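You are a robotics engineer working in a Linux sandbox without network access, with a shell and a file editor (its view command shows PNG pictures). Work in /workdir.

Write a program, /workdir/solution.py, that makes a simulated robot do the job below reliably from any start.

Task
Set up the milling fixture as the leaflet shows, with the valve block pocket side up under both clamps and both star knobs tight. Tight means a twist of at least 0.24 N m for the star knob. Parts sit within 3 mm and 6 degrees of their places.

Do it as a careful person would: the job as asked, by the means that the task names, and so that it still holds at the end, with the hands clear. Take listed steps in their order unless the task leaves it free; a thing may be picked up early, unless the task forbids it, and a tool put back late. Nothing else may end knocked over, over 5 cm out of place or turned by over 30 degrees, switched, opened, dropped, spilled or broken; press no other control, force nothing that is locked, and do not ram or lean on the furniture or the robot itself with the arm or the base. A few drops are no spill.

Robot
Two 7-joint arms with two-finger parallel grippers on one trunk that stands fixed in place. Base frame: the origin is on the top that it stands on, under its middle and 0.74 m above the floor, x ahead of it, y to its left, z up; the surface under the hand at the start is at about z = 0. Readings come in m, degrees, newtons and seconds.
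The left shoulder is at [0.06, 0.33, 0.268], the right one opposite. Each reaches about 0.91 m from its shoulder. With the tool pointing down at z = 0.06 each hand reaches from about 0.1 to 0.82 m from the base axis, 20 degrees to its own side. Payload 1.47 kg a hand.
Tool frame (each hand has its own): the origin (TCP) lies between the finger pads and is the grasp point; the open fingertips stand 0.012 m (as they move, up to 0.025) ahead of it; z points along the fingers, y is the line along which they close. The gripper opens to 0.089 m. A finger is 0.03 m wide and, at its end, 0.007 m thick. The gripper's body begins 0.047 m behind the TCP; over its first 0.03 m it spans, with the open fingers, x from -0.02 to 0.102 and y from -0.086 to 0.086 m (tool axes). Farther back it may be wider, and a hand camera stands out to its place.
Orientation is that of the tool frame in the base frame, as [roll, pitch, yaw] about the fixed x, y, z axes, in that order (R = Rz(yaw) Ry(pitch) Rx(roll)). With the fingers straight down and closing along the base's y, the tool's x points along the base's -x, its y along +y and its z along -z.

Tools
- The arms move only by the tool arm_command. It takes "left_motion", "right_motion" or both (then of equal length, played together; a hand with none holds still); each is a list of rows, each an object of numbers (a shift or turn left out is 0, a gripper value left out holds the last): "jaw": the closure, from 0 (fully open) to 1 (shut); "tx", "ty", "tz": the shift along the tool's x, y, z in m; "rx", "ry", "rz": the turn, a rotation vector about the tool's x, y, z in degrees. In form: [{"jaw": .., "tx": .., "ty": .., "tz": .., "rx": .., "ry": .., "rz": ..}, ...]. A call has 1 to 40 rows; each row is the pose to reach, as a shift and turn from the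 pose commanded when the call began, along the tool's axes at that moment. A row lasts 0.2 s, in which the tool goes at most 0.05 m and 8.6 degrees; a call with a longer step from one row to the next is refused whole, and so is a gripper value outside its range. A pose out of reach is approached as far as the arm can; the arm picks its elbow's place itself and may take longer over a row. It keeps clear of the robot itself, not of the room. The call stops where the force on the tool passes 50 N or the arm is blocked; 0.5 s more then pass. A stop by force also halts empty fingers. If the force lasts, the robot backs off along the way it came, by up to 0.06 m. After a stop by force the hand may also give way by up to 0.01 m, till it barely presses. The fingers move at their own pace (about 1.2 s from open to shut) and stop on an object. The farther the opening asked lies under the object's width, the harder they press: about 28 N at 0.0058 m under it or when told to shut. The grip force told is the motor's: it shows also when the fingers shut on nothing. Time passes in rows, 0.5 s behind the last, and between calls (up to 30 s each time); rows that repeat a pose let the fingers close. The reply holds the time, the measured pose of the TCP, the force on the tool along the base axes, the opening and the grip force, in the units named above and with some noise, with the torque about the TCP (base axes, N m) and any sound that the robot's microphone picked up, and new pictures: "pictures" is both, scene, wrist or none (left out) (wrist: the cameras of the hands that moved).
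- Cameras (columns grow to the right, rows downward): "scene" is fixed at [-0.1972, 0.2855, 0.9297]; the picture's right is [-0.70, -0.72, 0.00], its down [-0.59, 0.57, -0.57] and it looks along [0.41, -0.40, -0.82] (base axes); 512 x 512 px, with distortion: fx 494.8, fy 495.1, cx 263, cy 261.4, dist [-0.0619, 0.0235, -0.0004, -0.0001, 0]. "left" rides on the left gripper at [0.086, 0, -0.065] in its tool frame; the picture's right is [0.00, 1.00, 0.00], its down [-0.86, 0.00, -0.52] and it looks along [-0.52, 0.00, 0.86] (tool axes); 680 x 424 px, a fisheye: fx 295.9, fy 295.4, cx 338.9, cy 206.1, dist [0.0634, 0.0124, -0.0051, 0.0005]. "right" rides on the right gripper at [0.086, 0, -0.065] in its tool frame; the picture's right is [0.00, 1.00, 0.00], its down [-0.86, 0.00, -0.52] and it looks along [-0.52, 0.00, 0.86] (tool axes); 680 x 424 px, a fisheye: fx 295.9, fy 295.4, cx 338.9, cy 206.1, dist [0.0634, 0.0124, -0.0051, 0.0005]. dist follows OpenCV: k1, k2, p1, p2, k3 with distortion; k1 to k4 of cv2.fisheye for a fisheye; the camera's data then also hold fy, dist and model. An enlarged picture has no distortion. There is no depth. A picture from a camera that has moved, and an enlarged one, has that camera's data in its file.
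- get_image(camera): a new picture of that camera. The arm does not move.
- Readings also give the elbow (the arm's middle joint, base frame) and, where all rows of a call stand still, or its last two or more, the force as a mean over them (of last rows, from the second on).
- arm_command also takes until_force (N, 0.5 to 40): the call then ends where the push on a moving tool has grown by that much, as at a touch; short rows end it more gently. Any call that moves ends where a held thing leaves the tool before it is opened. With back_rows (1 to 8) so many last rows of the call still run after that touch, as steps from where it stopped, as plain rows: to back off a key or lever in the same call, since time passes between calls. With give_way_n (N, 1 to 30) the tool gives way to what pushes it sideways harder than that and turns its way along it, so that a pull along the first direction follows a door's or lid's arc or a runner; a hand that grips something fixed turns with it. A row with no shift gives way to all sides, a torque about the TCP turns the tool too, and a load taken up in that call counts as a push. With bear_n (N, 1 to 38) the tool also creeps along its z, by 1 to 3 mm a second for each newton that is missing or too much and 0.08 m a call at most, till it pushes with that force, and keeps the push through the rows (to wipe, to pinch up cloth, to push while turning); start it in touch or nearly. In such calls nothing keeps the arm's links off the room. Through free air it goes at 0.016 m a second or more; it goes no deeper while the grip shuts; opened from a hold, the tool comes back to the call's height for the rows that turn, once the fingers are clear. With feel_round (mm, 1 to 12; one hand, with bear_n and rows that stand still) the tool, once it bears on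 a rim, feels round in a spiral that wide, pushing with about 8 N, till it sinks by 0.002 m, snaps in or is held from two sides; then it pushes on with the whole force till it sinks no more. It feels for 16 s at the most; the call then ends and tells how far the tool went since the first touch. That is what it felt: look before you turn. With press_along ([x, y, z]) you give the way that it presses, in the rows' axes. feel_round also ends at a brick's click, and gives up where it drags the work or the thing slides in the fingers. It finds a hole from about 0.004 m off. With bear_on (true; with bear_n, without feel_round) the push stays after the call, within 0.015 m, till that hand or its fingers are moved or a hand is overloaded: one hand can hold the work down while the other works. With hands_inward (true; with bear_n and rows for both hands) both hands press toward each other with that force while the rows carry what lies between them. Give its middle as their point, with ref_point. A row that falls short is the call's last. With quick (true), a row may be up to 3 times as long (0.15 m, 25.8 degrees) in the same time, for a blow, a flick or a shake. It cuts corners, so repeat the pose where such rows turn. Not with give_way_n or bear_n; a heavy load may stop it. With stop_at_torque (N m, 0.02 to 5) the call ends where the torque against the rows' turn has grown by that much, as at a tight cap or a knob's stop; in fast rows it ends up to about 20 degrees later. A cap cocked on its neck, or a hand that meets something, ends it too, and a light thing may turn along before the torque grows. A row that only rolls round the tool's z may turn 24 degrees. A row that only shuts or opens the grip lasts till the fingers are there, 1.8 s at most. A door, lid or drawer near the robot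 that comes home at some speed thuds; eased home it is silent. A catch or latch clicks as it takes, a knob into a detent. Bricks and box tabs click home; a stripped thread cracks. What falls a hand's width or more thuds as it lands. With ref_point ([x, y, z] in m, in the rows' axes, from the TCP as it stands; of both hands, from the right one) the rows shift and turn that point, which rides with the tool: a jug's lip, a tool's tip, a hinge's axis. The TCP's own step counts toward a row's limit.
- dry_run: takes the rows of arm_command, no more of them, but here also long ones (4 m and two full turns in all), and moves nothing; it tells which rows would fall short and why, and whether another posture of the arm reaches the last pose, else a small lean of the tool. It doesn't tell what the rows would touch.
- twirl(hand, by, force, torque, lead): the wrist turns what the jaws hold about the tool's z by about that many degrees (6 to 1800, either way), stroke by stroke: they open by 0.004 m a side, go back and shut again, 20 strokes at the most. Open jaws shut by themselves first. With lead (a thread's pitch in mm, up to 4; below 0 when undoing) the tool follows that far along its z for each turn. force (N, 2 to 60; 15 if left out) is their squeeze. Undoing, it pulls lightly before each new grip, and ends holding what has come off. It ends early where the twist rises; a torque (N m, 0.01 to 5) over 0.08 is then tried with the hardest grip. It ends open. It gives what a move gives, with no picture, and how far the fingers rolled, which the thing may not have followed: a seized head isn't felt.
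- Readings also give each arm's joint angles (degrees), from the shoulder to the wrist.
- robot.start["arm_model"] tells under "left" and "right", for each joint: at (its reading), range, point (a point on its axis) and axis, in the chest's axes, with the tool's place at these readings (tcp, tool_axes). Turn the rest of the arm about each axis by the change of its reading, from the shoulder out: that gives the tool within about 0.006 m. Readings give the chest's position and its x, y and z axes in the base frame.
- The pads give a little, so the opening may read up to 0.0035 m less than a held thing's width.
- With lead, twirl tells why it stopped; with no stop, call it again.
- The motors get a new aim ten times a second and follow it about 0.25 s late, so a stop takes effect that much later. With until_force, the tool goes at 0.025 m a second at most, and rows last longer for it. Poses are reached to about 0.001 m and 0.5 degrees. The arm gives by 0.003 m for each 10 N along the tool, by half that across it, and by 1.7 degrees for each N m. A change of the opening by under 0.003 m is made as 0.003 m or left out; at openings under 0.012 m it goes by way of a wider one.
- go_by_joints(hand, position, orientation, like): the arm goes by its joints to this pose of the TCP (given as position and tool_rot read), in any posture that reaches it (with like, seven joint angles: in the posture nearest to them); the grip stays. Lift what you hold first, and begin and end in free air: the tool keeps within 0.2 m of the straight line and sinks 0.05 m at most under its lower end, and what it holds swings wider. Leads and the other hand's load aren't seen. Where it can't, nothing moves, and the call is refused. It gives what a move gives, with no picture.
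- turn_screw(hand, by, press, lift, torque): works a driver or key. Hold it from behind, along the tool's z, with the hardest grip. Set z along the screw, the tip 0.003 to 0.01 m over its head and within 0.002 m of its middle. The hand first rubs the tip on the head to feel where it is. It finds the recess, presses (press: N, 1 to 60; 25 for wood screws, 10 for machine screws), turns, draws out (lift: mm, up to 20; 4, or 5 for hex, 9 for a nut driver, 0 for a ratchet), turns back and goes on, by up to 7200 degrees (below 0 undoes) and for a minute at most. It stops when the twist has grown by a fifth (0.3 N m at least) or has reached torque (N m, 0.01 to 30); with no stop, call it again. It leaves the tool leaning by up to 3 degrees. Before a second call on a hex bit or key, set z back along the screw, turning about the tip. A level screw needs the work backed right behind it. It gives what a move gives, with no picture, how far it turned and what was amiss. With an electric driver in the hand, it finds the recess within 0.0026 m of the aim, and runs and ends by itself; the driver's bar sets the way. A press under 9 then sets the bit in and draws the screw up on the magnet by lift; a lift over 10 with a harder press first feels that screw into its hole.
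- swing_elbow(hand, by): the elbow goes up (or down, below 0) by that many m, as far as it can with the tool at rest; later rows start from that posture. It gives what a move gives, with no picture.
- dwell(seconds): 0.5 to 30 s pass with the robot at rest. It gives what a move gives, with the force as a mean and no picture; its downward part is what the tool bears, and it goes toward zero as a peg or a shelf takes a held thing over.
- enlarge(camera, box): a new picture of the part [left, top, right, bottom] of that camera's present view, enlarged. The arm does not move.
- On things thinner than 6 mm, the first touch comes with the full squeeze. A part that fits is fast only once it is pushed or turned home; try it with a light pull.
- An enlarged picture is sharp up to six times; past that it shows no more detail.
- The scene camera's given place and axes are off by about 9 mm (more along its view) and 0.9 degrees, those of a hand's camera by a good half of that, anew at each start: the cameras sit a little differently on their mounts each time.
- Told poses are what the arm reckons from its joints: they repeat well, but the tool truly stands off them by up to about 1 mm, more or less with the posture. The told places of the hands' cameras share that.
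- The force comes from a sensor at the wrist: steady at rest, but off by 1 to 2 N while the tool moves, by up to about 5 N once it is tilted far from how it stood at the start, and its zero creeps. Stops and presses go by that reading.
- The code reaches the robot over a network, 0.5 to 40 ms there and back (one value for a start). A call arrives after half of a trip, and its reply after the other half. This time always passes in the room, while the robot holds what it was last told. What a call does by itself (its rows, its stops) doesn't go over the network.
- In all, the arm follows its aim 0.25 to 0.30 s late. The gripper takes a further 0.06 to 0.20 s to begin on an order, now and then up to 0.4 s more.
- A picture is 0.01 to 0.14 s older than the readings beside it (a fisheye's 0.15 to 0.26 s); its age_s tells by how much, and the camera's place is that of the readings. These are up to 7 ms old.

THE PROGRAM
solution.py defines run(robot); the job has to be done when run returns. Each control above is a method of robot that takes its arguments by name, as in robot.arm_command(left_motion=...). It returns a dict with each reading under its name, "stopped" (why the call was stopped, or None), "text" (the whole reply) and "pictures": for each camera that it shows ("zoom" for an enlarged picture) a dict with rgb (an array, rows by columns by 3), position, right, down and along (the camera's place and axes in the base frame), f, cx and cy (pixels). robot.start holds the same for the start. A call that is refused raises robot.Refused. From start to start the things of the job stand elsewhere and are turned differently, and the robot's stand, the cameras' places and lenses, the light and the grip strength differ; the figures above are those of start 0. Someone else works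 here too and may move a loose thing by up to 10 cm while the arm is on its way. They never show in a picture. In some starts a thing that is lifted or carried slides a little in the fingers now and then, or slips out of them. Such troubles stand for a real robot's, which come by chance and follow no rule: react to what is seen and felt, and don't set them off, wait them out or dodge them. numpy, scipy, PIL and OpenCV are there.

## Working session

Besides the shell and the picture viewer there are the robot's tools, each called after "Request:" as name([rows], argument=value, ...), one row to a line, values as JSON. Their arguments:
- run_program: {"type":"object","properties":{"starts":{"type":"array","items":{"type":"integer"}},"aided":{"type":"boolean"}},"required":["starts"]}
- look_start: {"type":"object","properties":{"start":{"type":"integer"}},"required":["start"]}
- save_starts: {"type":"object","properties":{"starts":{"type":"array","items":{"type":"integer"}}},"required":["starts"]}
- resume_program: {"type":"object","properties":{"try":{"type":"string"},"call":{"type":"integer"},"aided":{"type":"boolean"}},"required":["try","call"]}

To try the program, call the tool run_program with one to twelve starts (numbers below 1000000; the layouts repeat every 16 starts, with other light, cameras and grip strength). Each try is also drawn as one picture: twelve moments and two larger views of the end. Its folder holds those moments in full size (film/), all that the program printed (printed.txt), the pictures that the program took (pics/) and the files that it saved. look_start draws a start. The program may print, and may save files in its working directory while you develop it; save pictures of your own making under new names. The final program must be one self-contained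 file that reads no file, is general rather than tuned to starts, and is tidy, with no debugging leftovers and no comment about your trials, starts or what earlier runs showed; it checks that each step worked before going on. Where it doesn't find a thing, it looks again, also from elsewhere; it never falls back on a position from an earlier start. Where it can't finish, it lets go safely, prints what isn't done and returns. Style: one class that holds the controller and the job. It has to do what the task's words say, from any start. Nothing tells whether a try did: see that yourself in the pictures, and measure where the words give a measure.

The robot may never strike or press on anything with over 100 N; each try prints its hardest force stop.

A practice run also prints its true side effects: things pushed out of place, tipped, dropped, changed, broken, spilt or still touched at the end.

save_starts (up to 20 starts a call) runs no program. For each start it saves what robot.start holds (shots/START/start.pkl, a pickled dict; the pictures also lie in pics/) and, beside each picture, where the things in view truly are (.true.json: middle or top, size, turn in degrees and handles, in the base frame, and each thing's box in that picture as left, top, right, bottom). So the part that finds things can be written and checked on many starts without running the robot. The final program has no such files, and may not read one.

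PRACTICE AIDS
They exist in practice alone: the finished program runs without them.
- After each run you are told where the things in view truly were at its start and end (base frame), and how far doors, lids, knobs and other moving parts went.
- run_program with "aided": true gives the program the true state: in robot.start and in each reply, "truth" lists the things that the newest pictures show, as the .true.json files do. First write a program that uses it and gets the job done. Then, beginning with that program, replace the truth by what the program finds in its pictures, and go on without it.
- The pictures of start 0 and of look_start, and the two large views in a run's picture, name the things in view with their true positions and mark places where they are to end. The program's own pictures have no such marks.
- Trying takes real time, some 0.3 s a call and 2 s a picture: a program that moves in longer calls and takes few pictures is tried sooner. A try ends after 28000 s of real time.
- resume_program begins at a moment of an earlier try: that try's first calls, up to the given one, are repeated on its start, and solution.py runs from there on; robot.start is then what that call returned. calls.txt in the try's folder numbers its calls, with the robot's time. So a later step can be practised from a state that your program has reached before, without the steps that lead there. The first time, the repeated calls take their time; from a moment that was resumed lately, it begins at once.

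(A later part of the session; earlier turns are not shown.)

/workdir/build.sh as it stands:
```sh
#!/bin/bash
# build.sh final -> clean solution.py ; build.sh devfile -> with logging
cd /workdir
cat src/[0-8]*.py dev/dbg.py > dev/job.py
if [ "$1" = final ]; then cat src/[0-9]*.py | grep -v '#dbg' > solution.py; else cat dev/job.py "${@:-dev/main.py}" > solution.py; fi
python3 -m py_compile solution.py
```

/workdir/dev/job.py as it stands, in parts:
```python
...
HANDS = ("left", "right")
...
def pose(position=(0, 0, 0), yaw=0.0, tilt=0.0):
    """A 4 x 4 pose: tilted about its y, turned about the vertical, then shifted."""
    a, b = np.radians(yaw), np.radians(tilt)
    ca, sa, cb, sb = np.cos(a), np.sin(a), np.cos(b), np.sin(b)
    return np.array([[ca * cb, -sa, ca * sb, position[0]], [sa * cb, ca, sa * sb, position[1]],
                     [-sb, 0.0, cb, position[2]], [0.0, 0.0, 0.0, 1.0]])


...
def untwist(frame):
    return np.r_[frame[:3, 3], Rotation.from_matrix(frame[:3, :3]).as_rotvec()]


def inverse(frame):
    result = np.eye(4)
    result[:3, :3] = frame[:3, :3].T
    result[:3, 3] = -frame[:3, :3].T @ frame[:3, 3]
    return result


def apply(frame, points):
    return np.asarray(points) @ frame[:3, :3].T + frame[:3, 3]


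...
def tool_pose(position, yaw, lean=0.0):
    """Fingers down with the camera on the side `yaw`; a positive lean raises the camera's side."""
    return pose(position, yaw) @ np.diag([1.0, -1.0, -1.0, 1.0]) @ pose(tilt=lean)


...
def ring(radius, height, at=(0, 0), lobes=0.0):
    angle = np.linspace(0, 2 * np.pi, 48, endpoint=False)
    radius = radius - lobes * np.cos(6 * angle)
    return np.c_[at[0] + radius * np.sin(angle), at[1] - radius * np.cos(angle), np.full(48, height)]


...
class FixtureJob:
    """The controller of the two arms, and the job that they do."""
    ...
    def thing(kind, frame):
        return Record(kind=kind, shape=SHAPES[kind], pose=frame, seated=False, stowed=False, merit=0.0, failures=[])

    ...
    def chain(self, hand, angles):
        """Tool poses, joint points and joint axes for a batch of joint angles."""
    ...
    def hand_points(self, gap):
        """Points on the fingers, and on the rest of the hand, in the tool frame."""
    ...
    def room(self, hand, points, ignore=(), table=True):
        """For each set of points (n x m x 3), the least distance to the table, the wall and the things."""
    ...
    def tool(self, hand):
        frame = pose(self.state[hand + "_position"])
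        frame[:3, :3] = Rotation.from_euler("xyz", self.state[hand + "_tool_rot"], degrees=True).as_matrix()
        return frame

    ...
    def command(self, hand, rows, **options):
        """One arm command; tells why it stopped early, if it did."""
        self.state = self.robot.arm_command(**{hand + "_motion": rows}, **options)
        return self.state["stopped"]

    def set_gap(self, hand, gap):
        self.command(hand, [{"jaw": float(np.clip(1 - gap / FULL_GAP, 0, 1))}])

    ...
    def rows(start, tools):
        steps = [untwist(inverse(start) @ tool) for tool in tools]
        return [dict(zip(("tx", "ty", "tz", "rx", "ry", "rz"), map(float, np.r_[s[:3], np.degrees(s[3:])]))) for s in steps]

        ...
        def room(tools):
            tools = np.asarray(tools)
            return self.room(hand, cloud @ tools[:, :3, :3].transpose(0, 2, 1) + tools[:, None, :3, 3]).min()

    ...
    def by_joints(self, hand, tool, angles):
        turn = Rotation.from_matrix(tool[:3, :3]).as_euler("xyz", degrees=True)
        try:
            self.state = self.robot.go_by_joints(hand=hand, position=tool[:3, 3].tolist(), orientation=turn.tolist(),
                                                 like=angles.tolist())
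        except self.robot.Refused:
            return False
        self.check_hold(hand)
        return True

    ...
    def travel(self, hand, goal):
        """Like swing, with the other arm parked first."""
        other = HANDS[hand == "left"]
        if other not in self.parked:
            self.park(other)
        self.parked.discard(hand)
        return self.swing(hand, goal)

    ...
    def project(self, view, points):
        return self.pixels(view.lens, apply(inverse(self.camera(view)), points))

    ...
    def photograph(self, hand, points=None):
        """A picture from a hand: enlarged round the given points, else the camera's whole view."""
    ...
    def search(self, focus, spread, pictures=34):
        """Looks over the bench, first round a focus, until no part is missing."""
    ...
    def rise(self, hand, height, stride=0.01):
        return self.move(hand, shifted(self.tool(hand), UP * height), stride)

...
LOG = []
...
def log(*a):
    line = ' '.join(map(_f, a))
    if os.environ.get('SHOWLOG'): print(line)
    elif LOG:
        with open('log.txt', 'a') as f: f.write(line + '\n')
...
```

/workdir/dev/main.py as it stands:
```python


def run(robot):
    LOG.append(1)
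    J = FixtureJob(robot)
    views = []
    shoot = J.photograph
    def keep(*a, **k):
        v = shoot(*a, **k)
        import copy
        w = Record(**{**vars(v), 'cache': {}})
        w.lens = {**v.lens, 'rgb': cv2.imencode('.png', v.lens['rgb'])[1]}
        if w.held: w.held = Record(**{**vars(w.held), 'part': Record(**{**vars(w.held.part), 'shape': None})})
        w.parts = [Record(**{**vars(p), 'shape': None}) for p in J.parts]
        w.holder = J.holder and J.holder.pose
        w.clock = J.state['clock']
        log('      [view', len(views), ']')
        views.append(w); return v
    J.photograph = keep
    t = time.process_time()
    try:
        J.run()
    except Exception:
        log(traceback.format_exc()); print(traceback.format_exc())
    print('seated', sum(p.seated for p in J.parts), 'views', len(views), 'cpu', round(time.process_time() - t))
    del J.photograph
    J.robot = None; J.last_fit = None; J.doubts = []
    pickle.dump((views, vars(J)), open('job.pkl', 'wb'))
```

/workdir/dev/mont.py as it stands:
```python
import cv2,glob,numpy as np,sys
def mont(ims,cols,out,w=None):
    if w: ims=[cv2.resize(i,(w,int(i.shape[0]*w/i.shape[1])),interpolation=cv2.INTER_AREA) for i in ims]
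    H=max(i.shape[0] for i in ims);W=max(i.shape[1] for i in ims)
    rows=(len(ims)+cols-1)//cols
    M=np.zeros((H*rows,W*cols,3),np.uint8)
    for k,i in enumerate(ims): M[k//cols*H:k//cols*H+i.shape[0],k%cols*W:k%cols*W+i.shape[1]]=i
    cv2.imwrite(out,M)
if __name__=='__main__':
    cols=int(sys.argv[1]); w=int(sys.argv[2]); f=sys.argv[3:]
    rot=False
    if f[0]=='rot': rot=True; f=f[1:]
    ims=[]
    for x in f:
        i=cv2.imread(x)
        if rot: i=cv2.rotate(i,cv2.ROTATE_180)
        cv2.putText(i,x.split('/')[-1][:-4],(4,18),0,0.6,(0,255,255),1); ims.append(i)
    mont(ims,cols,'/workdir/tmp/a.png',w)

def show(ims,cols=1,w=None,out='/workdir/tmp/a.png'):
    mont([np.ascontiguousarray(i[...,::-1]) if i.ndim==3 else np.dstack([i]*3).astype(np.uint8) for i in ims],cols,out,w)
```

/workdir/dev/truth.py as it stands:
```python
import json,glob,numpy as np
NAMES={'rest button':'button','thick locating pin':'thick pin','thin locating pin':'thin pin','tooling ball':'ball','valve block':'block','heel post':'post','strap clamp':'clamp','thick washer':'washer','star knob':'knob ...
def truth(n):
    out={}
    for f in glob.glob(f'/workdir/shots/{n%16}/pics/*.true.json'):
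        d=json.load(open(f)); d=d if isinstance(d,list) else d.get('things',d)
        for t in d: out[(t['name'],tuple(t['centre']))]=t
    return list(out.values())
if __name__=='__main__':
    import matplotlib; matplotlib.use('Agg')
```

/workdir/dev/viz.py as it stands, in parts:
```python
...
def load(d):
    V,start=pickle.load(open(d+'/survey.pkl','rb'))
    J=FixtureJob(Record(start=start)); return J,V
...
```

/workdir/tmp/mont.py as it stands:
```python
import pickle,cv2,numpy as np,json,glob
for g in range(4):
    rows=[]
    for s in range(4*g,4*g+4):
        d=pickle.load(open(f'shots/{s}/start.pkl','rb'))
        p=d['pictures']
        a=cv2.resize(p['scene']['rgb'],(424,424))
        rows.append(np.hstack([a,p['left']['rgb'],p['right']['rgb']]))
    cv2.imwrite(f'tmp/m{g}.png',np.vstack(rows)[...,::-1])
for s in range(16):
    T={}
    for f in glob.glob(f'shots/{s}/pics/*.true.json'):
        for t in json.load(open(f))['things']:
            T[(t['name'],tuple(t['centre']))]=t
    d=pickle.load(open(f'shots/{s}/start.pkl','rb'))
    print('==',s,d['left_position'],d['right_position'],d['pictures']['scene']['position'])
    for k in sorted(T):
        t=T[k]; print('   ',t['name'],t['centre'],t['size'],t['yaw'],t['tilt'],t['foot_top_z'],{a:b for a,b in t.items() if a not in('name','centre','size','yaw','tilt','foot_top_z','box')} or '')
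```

```bash
cd /workdir && cut -c1-420 runs/014_start0/log.txt | head -24; ls runs/014_start0/pics
```

```text
left True <[119.8 -20.3 359.8] yaw -90.1 lean 80.1> (11.9, -45.2, 24.1, 172, -66.8, -71.3, 53.9) (-79.7, 1.4, -0.5, 90.2, 0.1, 88.3, 109.6)
left True <[ 300.2 -100.1  329.5] yaw -134.9 lean 79.9> (29.8, 9.3, 1.7, 115.4, 73.7, 95, -126.6) (-79.7, 1.4, -0.5, 90.2, 0.1, 88.3, 109.6)
left True <[200.6 -19.6 249.6] yaw -110.2 lean 85.2> (28.8, -20.9, 1.9, 164.4, 95.9, 80.5, -143.5) (-79.7, 1.4, -0.5, 90.1, 0.1, 88.3, 109.6)
probe left 90 False <[200.6 -19.7 249.6] yaw -110.3 lean 85.1>
0.08 left hand would fall short: row 1, 2, 3, 4, 5, 6, 7, 8, 9, 10, 11, 12, 13, 14, 15, 16, 17, 18, 19, 20, 21, 22, 23, 24, 25, 26, 27, 28, 29, 30, 31, 32, 33, 34, 35, 36, 37, 38 (row 1: the arm would meet the robot's body; short by 0.03 m and 3.0 degrees; no clear posture reaches the last pose from here)
0.13 left hand would fall short: row 1, 2, 3, 4, 5, 6, 7, 8, 9, 10, 11, 12, 13, 14, 15, 16, 17, 18, 19, 20, 21, 22, 23, 24, 25, 26, 27, 28, 29, 30, 31, 32, 33, 34, 35, 36, 37, 38 (row 1: joint 7 at its end (1 is at the shoulder); short by 0.027 m and 3.0 degrees; no clear posture reaches the last pose from here)
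0.17 left hand would fall short: row 1, 2, 3, 4, 5, 6, 7, 8, 9, 10, 11, 12, 13, 14, 15, 16, 17, 18, 19, 20, 21, 22, 23, 24, 25, 26, 27, 28, 29, 30, 31, 32, 33, 34, 35, 36, 37, 38 (row 1: joint 5, 7 at its end (1 is at the shoulder); short by 0.012 m and 2.0 degrees; no clear posture reaches the last pose from here)
0.2 left hand would fall short: row 1, 2, 3, 4, 5, 6, 7, 8, 9, 10, 11, 12, 13, 14, 15, 16, 17, 18, 19, 20, 21, 22, 23, 24, 25, 26, 27, 28, 29, 30, 31, 32, 33, 34, 35, 36, 37, 38 (row 1: joint 5, 7 at its end (1 is at the shoulder); short by 0.01 m and 1.0 degrees; no clear posture reaches the last pose from here)
0.23 left hand would fall short: row 1, 2, 3, 4, 5, 6, 7, 8, 9, 10, 11, 12, 13, 14, 15, 16, 17, 18, 19, 20, 21, 22, 23, 24, 25, 26, 27, 28, 29, 30, 31, 32, 33, 34, 35, 36, 37, 38 (row 1: joint 5 at its end (1 is at the shoulder); short by 0.009 m and 1.0 degrees; no clear posture reaches the last pose from here)
0.27 left hand would fall short: row 19, 20, 21, 22, 23, 24, 25, 26, 27, 28, 29, 30, 31, 32, 33, 34, 35, 36, 37, 38 (row 19: the arm would meet the robot's body; short by 0.004 m and 0.0 degrees; no clear posture reaches the last pose from here)
0.31 left hand would fall short: row 29, 30, 31, 32, 33, 34, 35, 36, 37, 38 (row 29: the arm would meet the other arm; short by 0.004 m and 0.0 degrees; no clear posture reaches the last pose from here)
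0.35 left hand would fall short: row 29, 30, 31, 32, 33, 34, 35, 36, 37, 38 (row 29: the arm would meet the other arm; short by 0.003 m and 0.0 degrees; no clear posture reaches the last pose from here)
0.4 left hand would fall short: row 30, 31, 32, 33, 34, 35, 36, 37, 38 (row 30: the arm would meet the other arm; short by 0.005 m and 0.0 degrees; no clear posture reaches the last pose from here)
probe left 60 True <[ 169.  -139.9  249.7] yaw -120.2 lean 85.2>
0.08 left hand would fall short: row 26, 27, 28, 29, 30, 31, 32, 33, 34, 35, 36, 37, 38 (row 26: the arm would meet the robot's body; short by 0.004 m and 0.0 degrees; no clear posture reaches the last pose from here)
0.13 left hand would fall short: row 28, 29, 30, 31, 32, 33, 34, 35, 36, 37, 38 (row 28: the arm would meet the robot's body; short by 0.004 m and 0.0 degrees; no clear posture reaches the last pose from here)
0.17 left hand would fall short: row 28, 29, 30, 31, 32, 33, 34, 35, 36, 37, 38 (row 28: the arm would meet the other arm; short by 0.006 m and 0.0 degrees; no clear posture reaches the last pose from here)
0.2 left hand would fall short: row 28, 29, 30, 31, 32, 33, 34, 35, 36, 37, 38 (row 28: the arm would meet the other arm; short by 0.006 m and 0.0 degrees; no clear posture reaches the last pose from here)
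0.23 left hand would fall short: row 25, 26, 27, 28, 29, 30, 31, 32, 33, 34, 35, 36, 37, 38 (row 25: the arm would meet the other arm; short by 0.004 m and 0.0 degrees; no clear posture reaches the last pose from here)
0.27 left hand would fall short: row 24, 25, 26, 27, 28, 29, 30, 31, 32, 33, 34, 35, 36, 37, 38 (row 24: the arm would meet the other arm; short by 0.006 m and 0.0 degrees; no clear posture reaches the last pose from here)
0.31 left hand would fall short: row 25, 26, 27, 28, 29, 30, 31, 32, 33, 34, 35, 36, 37, 38 (row 25: the arm would meet the other arm; short by 0.004 m and 0.0 degrees; no clear posture reaches the last pose from here)
0.35 left hand would fall short: row 20, 21, 22, 23, 24, 25, 26, 27, 28, 29, 30, 31, 32, 33, 34, 35, 36, 37, 38 (row 20: the arm would meet the other arm; short by 0.004 m and 0.0 degrees; no clear posture reaches the last pose from here)
0.4 left hand would fall short: row 21, 22, 23, 24, 25, 26, 27, 28, 29, 30, 31, 32, 33, 34, 35, 36, 37, 38 (row 21: the arm would meet the other arm; short by 0.006 m and 0.0 degrees; no clear posture reaches the last pose from here)
probe left 30 True <[ 250.3 -219.9  250.3] yaw -149.9 lean 84.8>
000_left.json
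000_left.png
000_right.json
000_right.png
000_scene.json
000_scene.png
011_left.json
011_left.png
012_scene.json
012_scene.png
016_left.json
016_left.png
017_scene.json
017_scene.png
020_left.json
020_left.png
021_scene.json
021_scene.png
063_right.json
063_right.png
064_scene.json
064_scene.png
068_right.json
068_right.png
069_scene.json
069_scene.png
072_right.json
072_right.png
073_scene.json
073_scene.png
```

```bash
cd /workdir && python3 - <<'EOF'
import re
for l in open('runs/014_start0/log.txt'):
    m=re.search(r'\(row (\d+): ([^;]*)',l)
    print((l.split()[0]+f' tip r={0.22-0.005*(int(m[1])-1.8)-0.025:.3f} '+m[2]) if m else l[:150].strip())
EOF
cat > dev/t12.py <<'EOF'
from viz import *
J,V=load('../runs/014_start0')
ims=[]
for v in V:
    if hasattr(v,'scene'): continue
    im=v.lens['rgb'].copy()
    other=HANDS[v.hand=='left']; b=J.bases[other]
    for z,r in ((0.012,.064),(.1,.048),(.16,.062),(.22,.062),(.268,.062),(.335,.062),(.268,.11)):
        for x,y in J.project(v,b+ring(r,z)): cv2.circle(im,(int(x),int(y)),1,(255,0,0) if r>.1 else (0,255,0),-1)
    ims.append(cv2.rotate(im,cv2.ROTATE_180))
show(ims,3)
EOF
cd dev; python3 t12.py
```

```text
left True <[119.8 -20.3 359.8] yaw -90.1 lean 80.1> (11.9, -45.2, 24.1, 172, -66.8, -71.3, 53.9) (-79.7, 1.4, -0.5, 90.2, 0.1, 88.3, 109.6)
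left True <[ 300.2 -100.1  329.5] yaw -134.9 lean 79.9> (29.8, 9.3, 1.7, 115.4, 73.7, 95, -126.6) (-79.7, 1.4, -0.5, 90.2, 0.1, 88.3, 109.6)
left True <[200.6 -19.6 249.6] yaw -110.2 lean 85.2> (28.8, -20.9, 1.9, 164.4, 95.9, 80.5, -143.5) (-79.7, 1.4, -0.5, 90.1, 0.1, 88.3, 109.6)
probe left 90 False <[200.6 -19.7 249.6] yaw -110.3 lean 85.1>
0.08 tip r=0.199 the arm would meet the robot's body
0.13 tip r=0.199 joint 7 at its end (1 is at the shoulder)
0.17 tip r=0.199 joint 5, 7 at its end (1 is at the shoulder)
0.2 tip r=0.199 joint 5, 7 at its end (1 is at the shoulder)
0.23 tip r=0.199 joint 5 at its end (1 is at the shoulder)
0.27 tip r=0.109 the arm would meet the robot's body
0.31 tip r=0.059 the arm would meet the other arm
0.35 tip r=0.059 the arm would meet the other arm
0.4 tip r=0.054 the arm would meet the other arm
probe left 60 True <[ 169.  -139.9  249.7] yaw -120.2 lean 85.2>
0.08 tip r=0.074 the arm would meet the robot's body
0.13 tip r=0.064 the arm would meet the robot's body
0.17 tip r=0.064 the arm would meet the other arm
0.2 tip r=0.064 the arm would meet the other arm
0.23 tip r=0.079 the arm would meet the other arm
0.27 tip r=0.084 the arm would meet the other arm
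0.31 tip r=0.079 the arm would meet the other arm
0.35 tip r=0.104 the arm would meet the other arm
0.4 tip r=0.099 the arm would meet the other arm
probe left 30 True <[ 250.3 -219.9  250.3] yaw -149.9 lean 84.8>
0.08 tip r=0.084 the arm would meet the robot's body
0.13 tip r=0.069 the arm would meet the robot's body
0.17 tip r=0.069 the arm would meet the robot's body
0.2 tip r=0.069 the arm would meet the other arm
0.23 tip r=0.129 the arm would meet the other arm
0.27 tip r=0.129 the arm would meet the other arm
0.31 tip r=0.129 the arm would meet the other arm
0.35 tip r=0.124 the arm would meet the other arm
0.4 tip r=0.124 the arm would meet the other arm
right True <[119.6  18.7 359.9] yaw 90.2 lean 80.2> (11.9, -45.1, 23.6, 172, -67.4, -71.7, 53.7) (-64.1, 1.3, -16.1, 90.5, 0.4, 88.3, 43.4)
right True <[299.9 100.1 330.1] yaw 135.1 lean 80.1> (29.2, 9.4, 2.2, 115.3, 73.7, 95.2, -126.6) (-64.1, 1.3, -16.1, 90.5, 0.4, 88.3, 43.4)
right True <[200.4  19.4 249.4] yaw 109.9 lean 85.1> (28.4, -21.1, 2.4, 164.6, 96.2, 80.4, -143.5) (-64.1, 1.4, -16.1, 90.4, 0.4, 88.3, 43.4)
probe right 90 False <[200.7  19.9 249.7] yaw 110.1 lean 85.0>
0.08 tip r=0.199 the arm would meet the robot's body
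0.13 tip r=0.199 joint 7 at its end (1 is at the shoulder)
0.17 tip r=0.199 joint 5, 7 at its end (1 is at the shoulder)
0.2 tip r=0.199 joint 5, 7 at its end (1 is at the shoulder)
0.23 tip r=0.199 joint 5 at its end (1 is at the shoulder)
0.27 tip r=0.109 the arm would meet the robot's body
0.31 tip r=0.064 the arm would meet the other arm
0.35 tip r=0.079 the arm would meet the other arm
0.4 tip r=0.079 the arm would meet the other arm
probe right 60 True <[170.1 139.8 250.1] yaw 120.2 lean 85.1>
0.08 tip r=0.074 the arm would meet the robot's body
0.13 tip r=0.064 the arm would meet the robot's body
0.17 tip r=0.064 the arm would meet the robot's body
0.2 tip r=0.064 the arm would meet the other arm
0.23 tip r=0.094 the arm would meet the other arm
0.27 tip r=0.104 the arm would meet the other arm
0.31 tip r=0.099 the arm would meet the other arm
0.35 tip r=0.119 the arm would meet the other arm
0.4 tip r=0.114 the arm would meet the other arm
probe right 30 True <[251.1 219.1 250.2] yaw 149.8 lean 84.7>
0.08 tip r=0.084 the arm would meet the robot's body
0.13 tip r=0.069 the arm would meet the robot's body
0.17 tip r=0.069 the arm would meet the robot's body
0.2 tip r=0.104 the arm would meet the other arm
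0.23 tip r=0.134 the arm would meet the other arm
0.27 tip r=0.139 the arm would meet the other arm
0.31 tip r=0.144 the arm would meet the other arm
0.35 tip r=0.139 the arm would meet the other arm
0.4 tip r=0.124 the arm would meet the other arm
```

View /workdir/tmp/a.png

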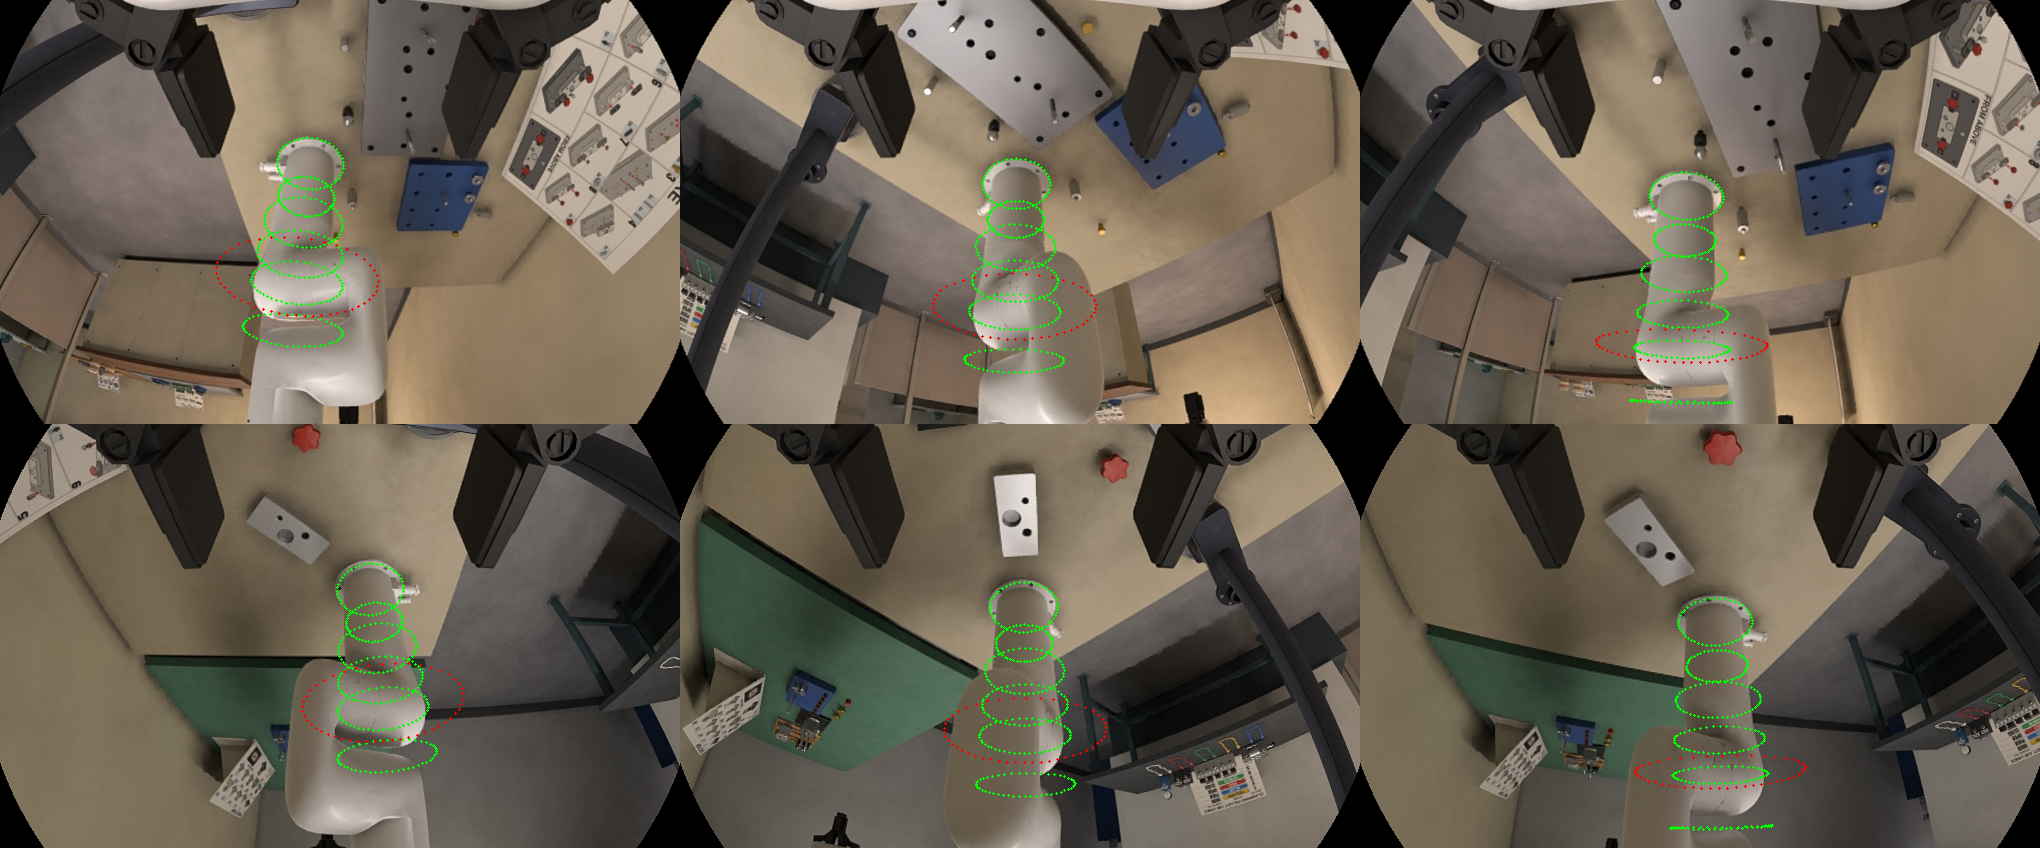

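```bash
cd /workdir && cat > dev/e9.py <<'EOF'


def run(robot):
    LOG.append(1)
    J = FixtureJob(robot)
    log(J.arms['left']['range'])
    J.plate = J.thing('plate', pose((0.23, -0.15, 0), 90)); J.leaflet = J.thing('leaflet', pose((0.45, -0.14, 0), 0, -62))
    for h in HANDS: J.rise(h, 0.08)
    J.travel('left', tool_pose((0.3, -0.1, 0.15), -30, 0))
    like = np.array([-170., 0, 90, 90, 0, 90, 60])
    log(J.by_joints('right', J.chain('right', like[None])[0][0], like), J.state['right_joint angles'], J.state['clock'])
    t0 = J.tool('left')
    def rel(): return untwist(inverse(t0) @ J.tool('left')) * np.r_[[1000] * 3, [57.3] * 3]
    for ax in ('tx', 'ty'):
        for k in range(8):
            J.command('left', [{ax: 0.0002}]); log(ax, '+', rel().round(2))
        for k in range(8):
            J.command('left', [{ax: -0.0002}]); log(ax, '-', rel().round(2))
    for k in range(3):
        J.state = robot.dwell(seconds=1); log('dwell', rel().round(2))
    for k in range(10):
        J.command('left', [{'tz': 0.002}]); log('tz', rel().round(2))
    for k in range(3):
        J.state = robot.dwell(seconds=1); log('dwell', rel().round(2))
    for k in range(3):
        J.command('left', [{'tz': -0.005 * (j + 1)} for j in range(4)]); log('up', rel().round(2))
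        J.command('left', [{'tz': 0.005 * (j + 1)} for j in range(4)]); log('down', rel().round(2))
    hand = 'left'; base = J.bases['right']
    J.parked_arms['right'].pose = pose((0, -2, 0))
    import re
    for gap in (0.028, 0.089):
      J.set_gap(hand, gap)
      for az, yaw, lean in ((0, 0, 0), (0, 0, -20), (0, 0, -35), (0, 180, 20), (0, 180, 35), (0, 180, 50), (45, 45, 0), (45, 45, -20), (45, 45, -35), (45, 225, 20), (45, 225, 40), (45, -45, 0), (80, 80, 0), (80, 80, -25), (80, 260, 30), (80, -10, 0)):
        ok = J.travel(hand, tool_pose(base + apply(pose(yaw=az), (0.22, 0, 0.12)), yaw, lean))
        rs = np.arange(0.2, 0.05, -0.004)
        tools = [tool_pose(base + apply(pose(yaw=az), (r, 0, 0.03)), yaw, lean) for r in rs]
        r = robot.dry_run(**{hand + '_motion': J.rows(J.tool(hand), tools)})
        m = re.search(r'\(row (\d+): ([^;]*)', r['text'])
        k = int(m[1]) - 1
        keep = J.plate, J.leaflet; J.plate = J.leaflet = None
        log(gap, az, yaw, lean, ok, 'r', rs[k], m[2], [round(c[0] * 1000) for c in [J.room(hand, apply(tools[k], cloud)[None], table=False) for cloud in J.hand_points(gap)]])
        J.plate, J.leaflet = keep
    J.travel('left', tool_pose((0.12, -0.02, 0.36), -90, 80)); J.photograph('left')
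    log(J.travel('right', tool_pose((0.3, -0.2, 0.2), 0, 0)), J.state['right_joint angles'])
EOF
./build.sh dev/e9.py
```

```text
(no output)
```

Request:
run_program(starts=[0])

```text
start 0: the program ran to its end; ended at 250 s after 181 calls; force stops 1, the hardest at 50 N; side effects: none; picture: runs/015_start0/film.png
truly, at the start (base frame, m): rest button middle [0.334, -0.189, 0.013], turned 49.0 degrees; rest button middle [0.107, -0.552, 0.013], turned 30.0 degrees; rest button middle [0.407, -0.529, 0.013], turned -77.0 degrees; thick locating pin middle [0.124, -0.093, 0.023], turned -91.0 degrees; thin locating pin middle [0.336, -0.391, 0.029], turned -89.0 degrees; tooling ball middle [0.131, -0.21, 0.027], turned 47.0 degrees; valve block middle [0.196, 0.205, 0.012], turned -41.0 degrees; heel post middle [0.464, -0.465, 0.01], turned -105.0 degrees; strap clamp middle [0.344, 0.045, 0.006], turned -136.0 degrees; thick washer middle [0.394, -0.338, 0.032], turned -89.0 degrees; heel post middle [0.143, -0.401, 0.028], turned -108.0 degrees; strap clamp middle [0.36, 0.168, 0.006], turned 47.0 degrees; thick washer middle [0.394, -0.39, 0.032], turned -89.0 degrees; star knob middle [0.328, -0.055, 0.014], turned 31.0 degrees; star knob middle [0.161, 0.059, 0.014], turned -13.0 degrees; fixture parts holder middle [0.336, -0.417, 0.017], turned -89.0 degrees
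truly, at the end (base frame, m): rest button middle [0.334, -0.189, 0.013], turned 49.0 degrees; rest button middle [0.107, -0.552, 0.013], turned 30.0 degrees; rest button middle [0.407, -0.529, 0.013], turned -77.0 degrees; thick locating pin middle [0.124, -0.093, 0.023], turned -91.0 degrees; thin locating pin middle [0.336, -0.391, 0.029], turned -89.0 degrees; tooling ball middle [0.131, -0.21, 0.027], turned 47.0 degrees; valve block middle [0.196, 0.205, 0.012], turned -41.0 degrees; heel post middle [0.464, -0.465, 0.01], turned -105.0 degrees; strap clamp middle [0.344, 0.045, 0.006], turned -136.0 degrees; thick washer middle [0.394, -0.338, 0.032], turned -89.0 degrees; heel post middle [0.143, -0.401, 0.028], turned -108.0 degrees; strap clamp middle [0.36, 0.168, 0.006], turned 47.0 degrees; thick washer middle [0.394, -0.39, 0.032], turned -89.0 degrees; star knob middle [0.328, -0.055, 0.014], turned 31.0 degrees; star knob middle [0.161, 0.059, 0.014], turned -13.0 degrees; leaflet middle [0.554, -0.132, 0.133], turned -89.0 degrees
```

```bash
cd /workdir && cut -c1-220 runs/015_start0/log.txt
```

```text
((-175, 175), (-116, 118), (-175, 175), (-3, 181), (-175, 175), (-95, 178), (-175, 175))
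True (-78.4, 0, -1.7, 90, 0.2, 90, 60.1) 13.9
tx + [0. 0. 0. 0. 0. 0.]
tx + [ 0.63  0.1  -0.    0.    0.    0.  ]
tx + [ 0.6   0.23 -0.    0.    0.    0.  ]
tx + [ 0.6   0.23 -0.    0.    0.    0.  ]
tx + [ 0.6   0.23 -0.    0.    0.    0.  ]
tx + [ 0.6   0.23 -0.    0.    0.    0.  ]
tx + [ 0.6   0.23 -0.    0.    0.    0.  ]
tx + [1.74 0.61 0.2  0.   0.   0.  ]
tx - [1.6  0.58 0.3  0.   0.   0.  ]
tx - [1.65 0.66 0.2  0.   0.   0.  ]
tx - [0.51 0.28 0.4  0.   0.   0.  ]
tx - [0.6  0.23 0.4  0.   0.   0.  ]
tx - [0.6  0.23 0.4  0.   0.   0.  ]
tx - [0.6  0.23 0.4  0.   0.   0.  ]
tx - [0.6  0.23 0.4  0.   0.   0.  ]
tx - [-0.31  0.06  0.3   0.    0.    0.  ]
ty + [-0.22  0.01  0.2   0.    0.    0.  ]
ty + [-0.22  0.01  0.2   0.    0.    0.  ]
ty + [-0.22  0.01  0.2   0.    0.    0.  ]
ty + [-0.47  1.19  0.3   0.    0.    0.  ]
ty + [-0.34  1.01  0.3   0.    0.    0.  ]
ty + [-0.43  1.06  0.3   0.    0.    0.  ]
ty + [-0.43  1.06  0.3   0.    0.    0.  ]
ty + [0.61 1.26 0.3  0.   0.   0.  ]
ty - [0.53 1.31 0.3  0.   0.   0.  ]
ty - [0.53 1.31 0.3  0.   0.   0.  ]
ty - [0.53 1.31 0.3  0.   0.   0.  ]
ty - [0.53 1.31 0.3  0.   0.   0.  ]
ty - [0.53 1.31 0.3  0.   0.   0.  ]
ty - [-0.27 -0.07  0.2   0.    0.    0.  ]
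ty - [-0.36 -0.02  0.1   0.    0.    0.  ]
ty - [-0.36 -0.02  0.2   0.    0.    0.  ]
dwell [-0.36 -0.02  0.2   0.    0.    0.  ]
dwell [-0.36 -0.02  0.2   0.    0.    0.  ]
dwell [-0.36 -0.02  0.2   0.    0.    0.  ]
tz [-0.34  0.2   2.2   0.    0.    0.  ]
tz [-0.22  0.02  3.8   0.    0.    0.  ]
tz [-0.62 -0.09  5.6   0.    0.    0.  ]
tz [-0.33  0.21  7.8   0.    0.    0.  ]
tz [-0.33  0.22  9.8   0.    0.    0.  ]
tz [-0.64  0.28 12.1   0.    0.    0.  ]
tz [-0.23  0.18 14.4   0.   -0.1   0.  ]
tz [-0.45  0.19 16.4   0.    0.    0.  ]
tz [-0.23  0.18 18.5   0.    0.    0.  ]
tz [-0.18  0.27 19.4   0.    0.    0.  ]
dwell [-0.18  0.27 19.3   0.    0.    0.  ]
dwell [-0.18  0.27 19.3   0.    0.    0.  ]
dwell [-0.18  0.27 19.3   0.    0.    0.  ]
up [-0.09  0.05 -0.3  -0.1  -0.    0.  ]
down [-0.17  0.27 20.    0.    0.    0.  ]
up [-0.24 -0.21  0.4  -0.1  -0.    0.  ]
down [ 0.09  0.12 20.3   0.    0.    0.  ]
up [-0.29 -0.3  -0.1  -0.1  -0.    0.  ]
down [ 0.07 -0.1  20.1   0.    0.    0.  ]
0.028 0 0 0 True r 0.172 the arm would meet the other arm (453, 50)
0.028 0 0 -20 False r 0.104 the arm would meet the other arm (19, 21)
0.028 0 0 -35 False r 0.2 the arm is stretched (419, 230)
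0.028 0 180 20 False r 0.2 the arm would meet the other arm (421, 63)
0.028 0 180 35 False r 0.2 the arm is stretched (419, 230)
0.028 0 180 50 False r 0.2 the arm is stretched (419, 181)
0.028 45 45 0 True r 0.144 the arm would meet the other arm (66, 22)
0.028 45 45 -20 True r 0.088 the arm would meet the robot's body (3, 6)
0.028 45 45 -35 True r 0.088 the arm would meet the robot's body (5, 31)
0.028 45 225 20 True r 0.136 the arm would meet the robot's body (50, 6)
0.028 45 225 40 True r 0.096 the arm would meet the robot's body (10, 2)
0.028 45 -45 0 True r 0.144 the arm would meet the other arm (54, 31)
0.028 80 80 0 True r 0.116 the arm would meet the robot's body (38, -2)
0.028 80 80 -25 True r 0.08 the arm would meet the robot's body (-1, 9)
0.028 80 260 30 True r 0.112 the arm would meet the robot's body (24, -3)
0.028 80 -10 0 True r 0.132 the arm would meet the robot's body (42, 19)
0.089 0 0 0 True r 0.172 the arm would meet the other arm (453, 50)
0.089 0 0 -20 False r 0.124 the arm would meet the other arm (52, 39)
0.089 0 0 -35 False r 0.2 the arm is stretched (412, 230)
0.089 0 180 20 False r 0.2 joint 7 at its end (1 is at the shoulder) (417, 63)
0.089 0 180 35 False r 0.2 the arm is stretched (412, 230)
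0.089 0 180 50 False r 0.2 the arm is stretched (409, 181)
0.089 45 45 0 True r 0.144 the arm would meet the other arm (73, 22)
0.089 45 45 -20 True r 0.088 the arm would meet the robot's body (22, 6)
0.089 45 45 -35 True r 0.084 the arm would meet the robot's body (22, 28)
0.089 45 225 20 True r 0.136 the arm would meet the robot's body (63, 6)
0.089 45 225 40 True r 0.096 the arm would meet the robot's body (31, 2)
0.089 45 -45 0 True r 0.156 the arm would meet the robot's body (38, 22)
0.089 80 80 0 True r 0.116 the arm would meet the robot's body (47, -2)
0.089 80 80 -25 True r 0.076 the arm would meet the robot's body (16, 5)
0.089 80 260 30 True r 0.112 the arm would meet the robot's body (42, -3)
0.089 80 -10 0 True r 0.148 the arm would meet the robot's body (31, 14)
True (27.6, -39.1, 0.9, 155.2, 0.4, 64.1, 28.2)
```

```bash
cd /workdir && grep -n -i 'stop\|force' runs/015_start0/calls.txt | head; sed -n 1,5p runs/015_start0/calls.txt; cat runs/015_start0/printed.txt | head; awk '{print $1,$2,$4}' runs/015_start0/calls.txt | sed -n 62,181p | tr '\n' ';' | sed 's/arm_command/a/g; s/dry_run/D/g; s/go_by_joints/J/g'
```

```text
1 2.0 s arm_command
2 4.0 s arm_command
3 6.3 s go_by_joints
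4 10.7 s arm_command
5 13.9 s go_by_joints
62 68.9 a;63 68.9 D;64 71.8 a;65 74.6 a;66 76.6 a;67 78.5 a;68 78.5 D;69 81.0 a;70 82.2 a;71 83.2 a;72 85.0 a;73 85.1 D;74 86.1 a;75 86.9 a;76 90.8 J;77 92.4 a;78 94.0 a;79 94.8 a;80 94.8 D;81 96.7 a;82 98.8 a;83 100.8 a;84 102.8 a;85 102.8 D;86 104.8 a;87 105.7 a;88 107.7 a;89 108.5 a;90 110.4 a;91 111.2 a;92 113.1 a;93 113.9 a;94 113.9 D;95 119.9 a;96 122.8 a;97 122.8 D;98 124.2 J;99 124.2 D;100 125.2 a;101 125.2 D;102 129.8 a;103 130.7 a;104 130.7 D;105 132.2 J;106 132.3 D;107 135.4 a;108 135.5 D;109 139.3 a;110 139.3 D;111 140.8 J;112 140.8 D;113 145.6 a;114 146.8 a;115 146.8 D;116 150.0 J;117 150.0 D;118 152.0 a;119 153.2 a;120 155.6 a;121 155.6 D;122 157.7 a;123 159.6 a;124 162.4 a;125 164.2 a;126 164.2 D;127 166.7 a;128 169.0 a;129 171.2 a;130 173.4 a;131 173.4 D;132 174.7 a;133 175.8 a;134 177.7 a;135 178.4 a;136 179.4 a;137 179.4 D;138 180.2 a;139 184.2 J;140 185.5 a;141 187.5 a;142 189.6 a;143 189.7 D;144 191.7 a;145 193.6 a;146 194.4 a;147 197.2 a;148 198.1 a;149 200.0 a;150 200.7 a;151 200.7 D;152 206.7 a;153 209.5 a;154 209.5 D;155 211.3 a;156 211.3 D;157 212.3 a;158 212.4 D;159 217.0 a;160 217.9 a;161 217.9 D;162 218.9 a;163 220.3 J;164 220.4 D;165 223.8 a;166 223.8 D;167 227.6 a;168 227.6 D;169 229.0 J;170 229.1 D;171 233.9 a;172 235.2 a;173 235.2 D;174 238.2 J;175 238.2 D;176 239.2 dwell;177 239.3 get_image;178 240.9 J;179 244.7 J;180 246.7 a;181 249.5 J;
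```

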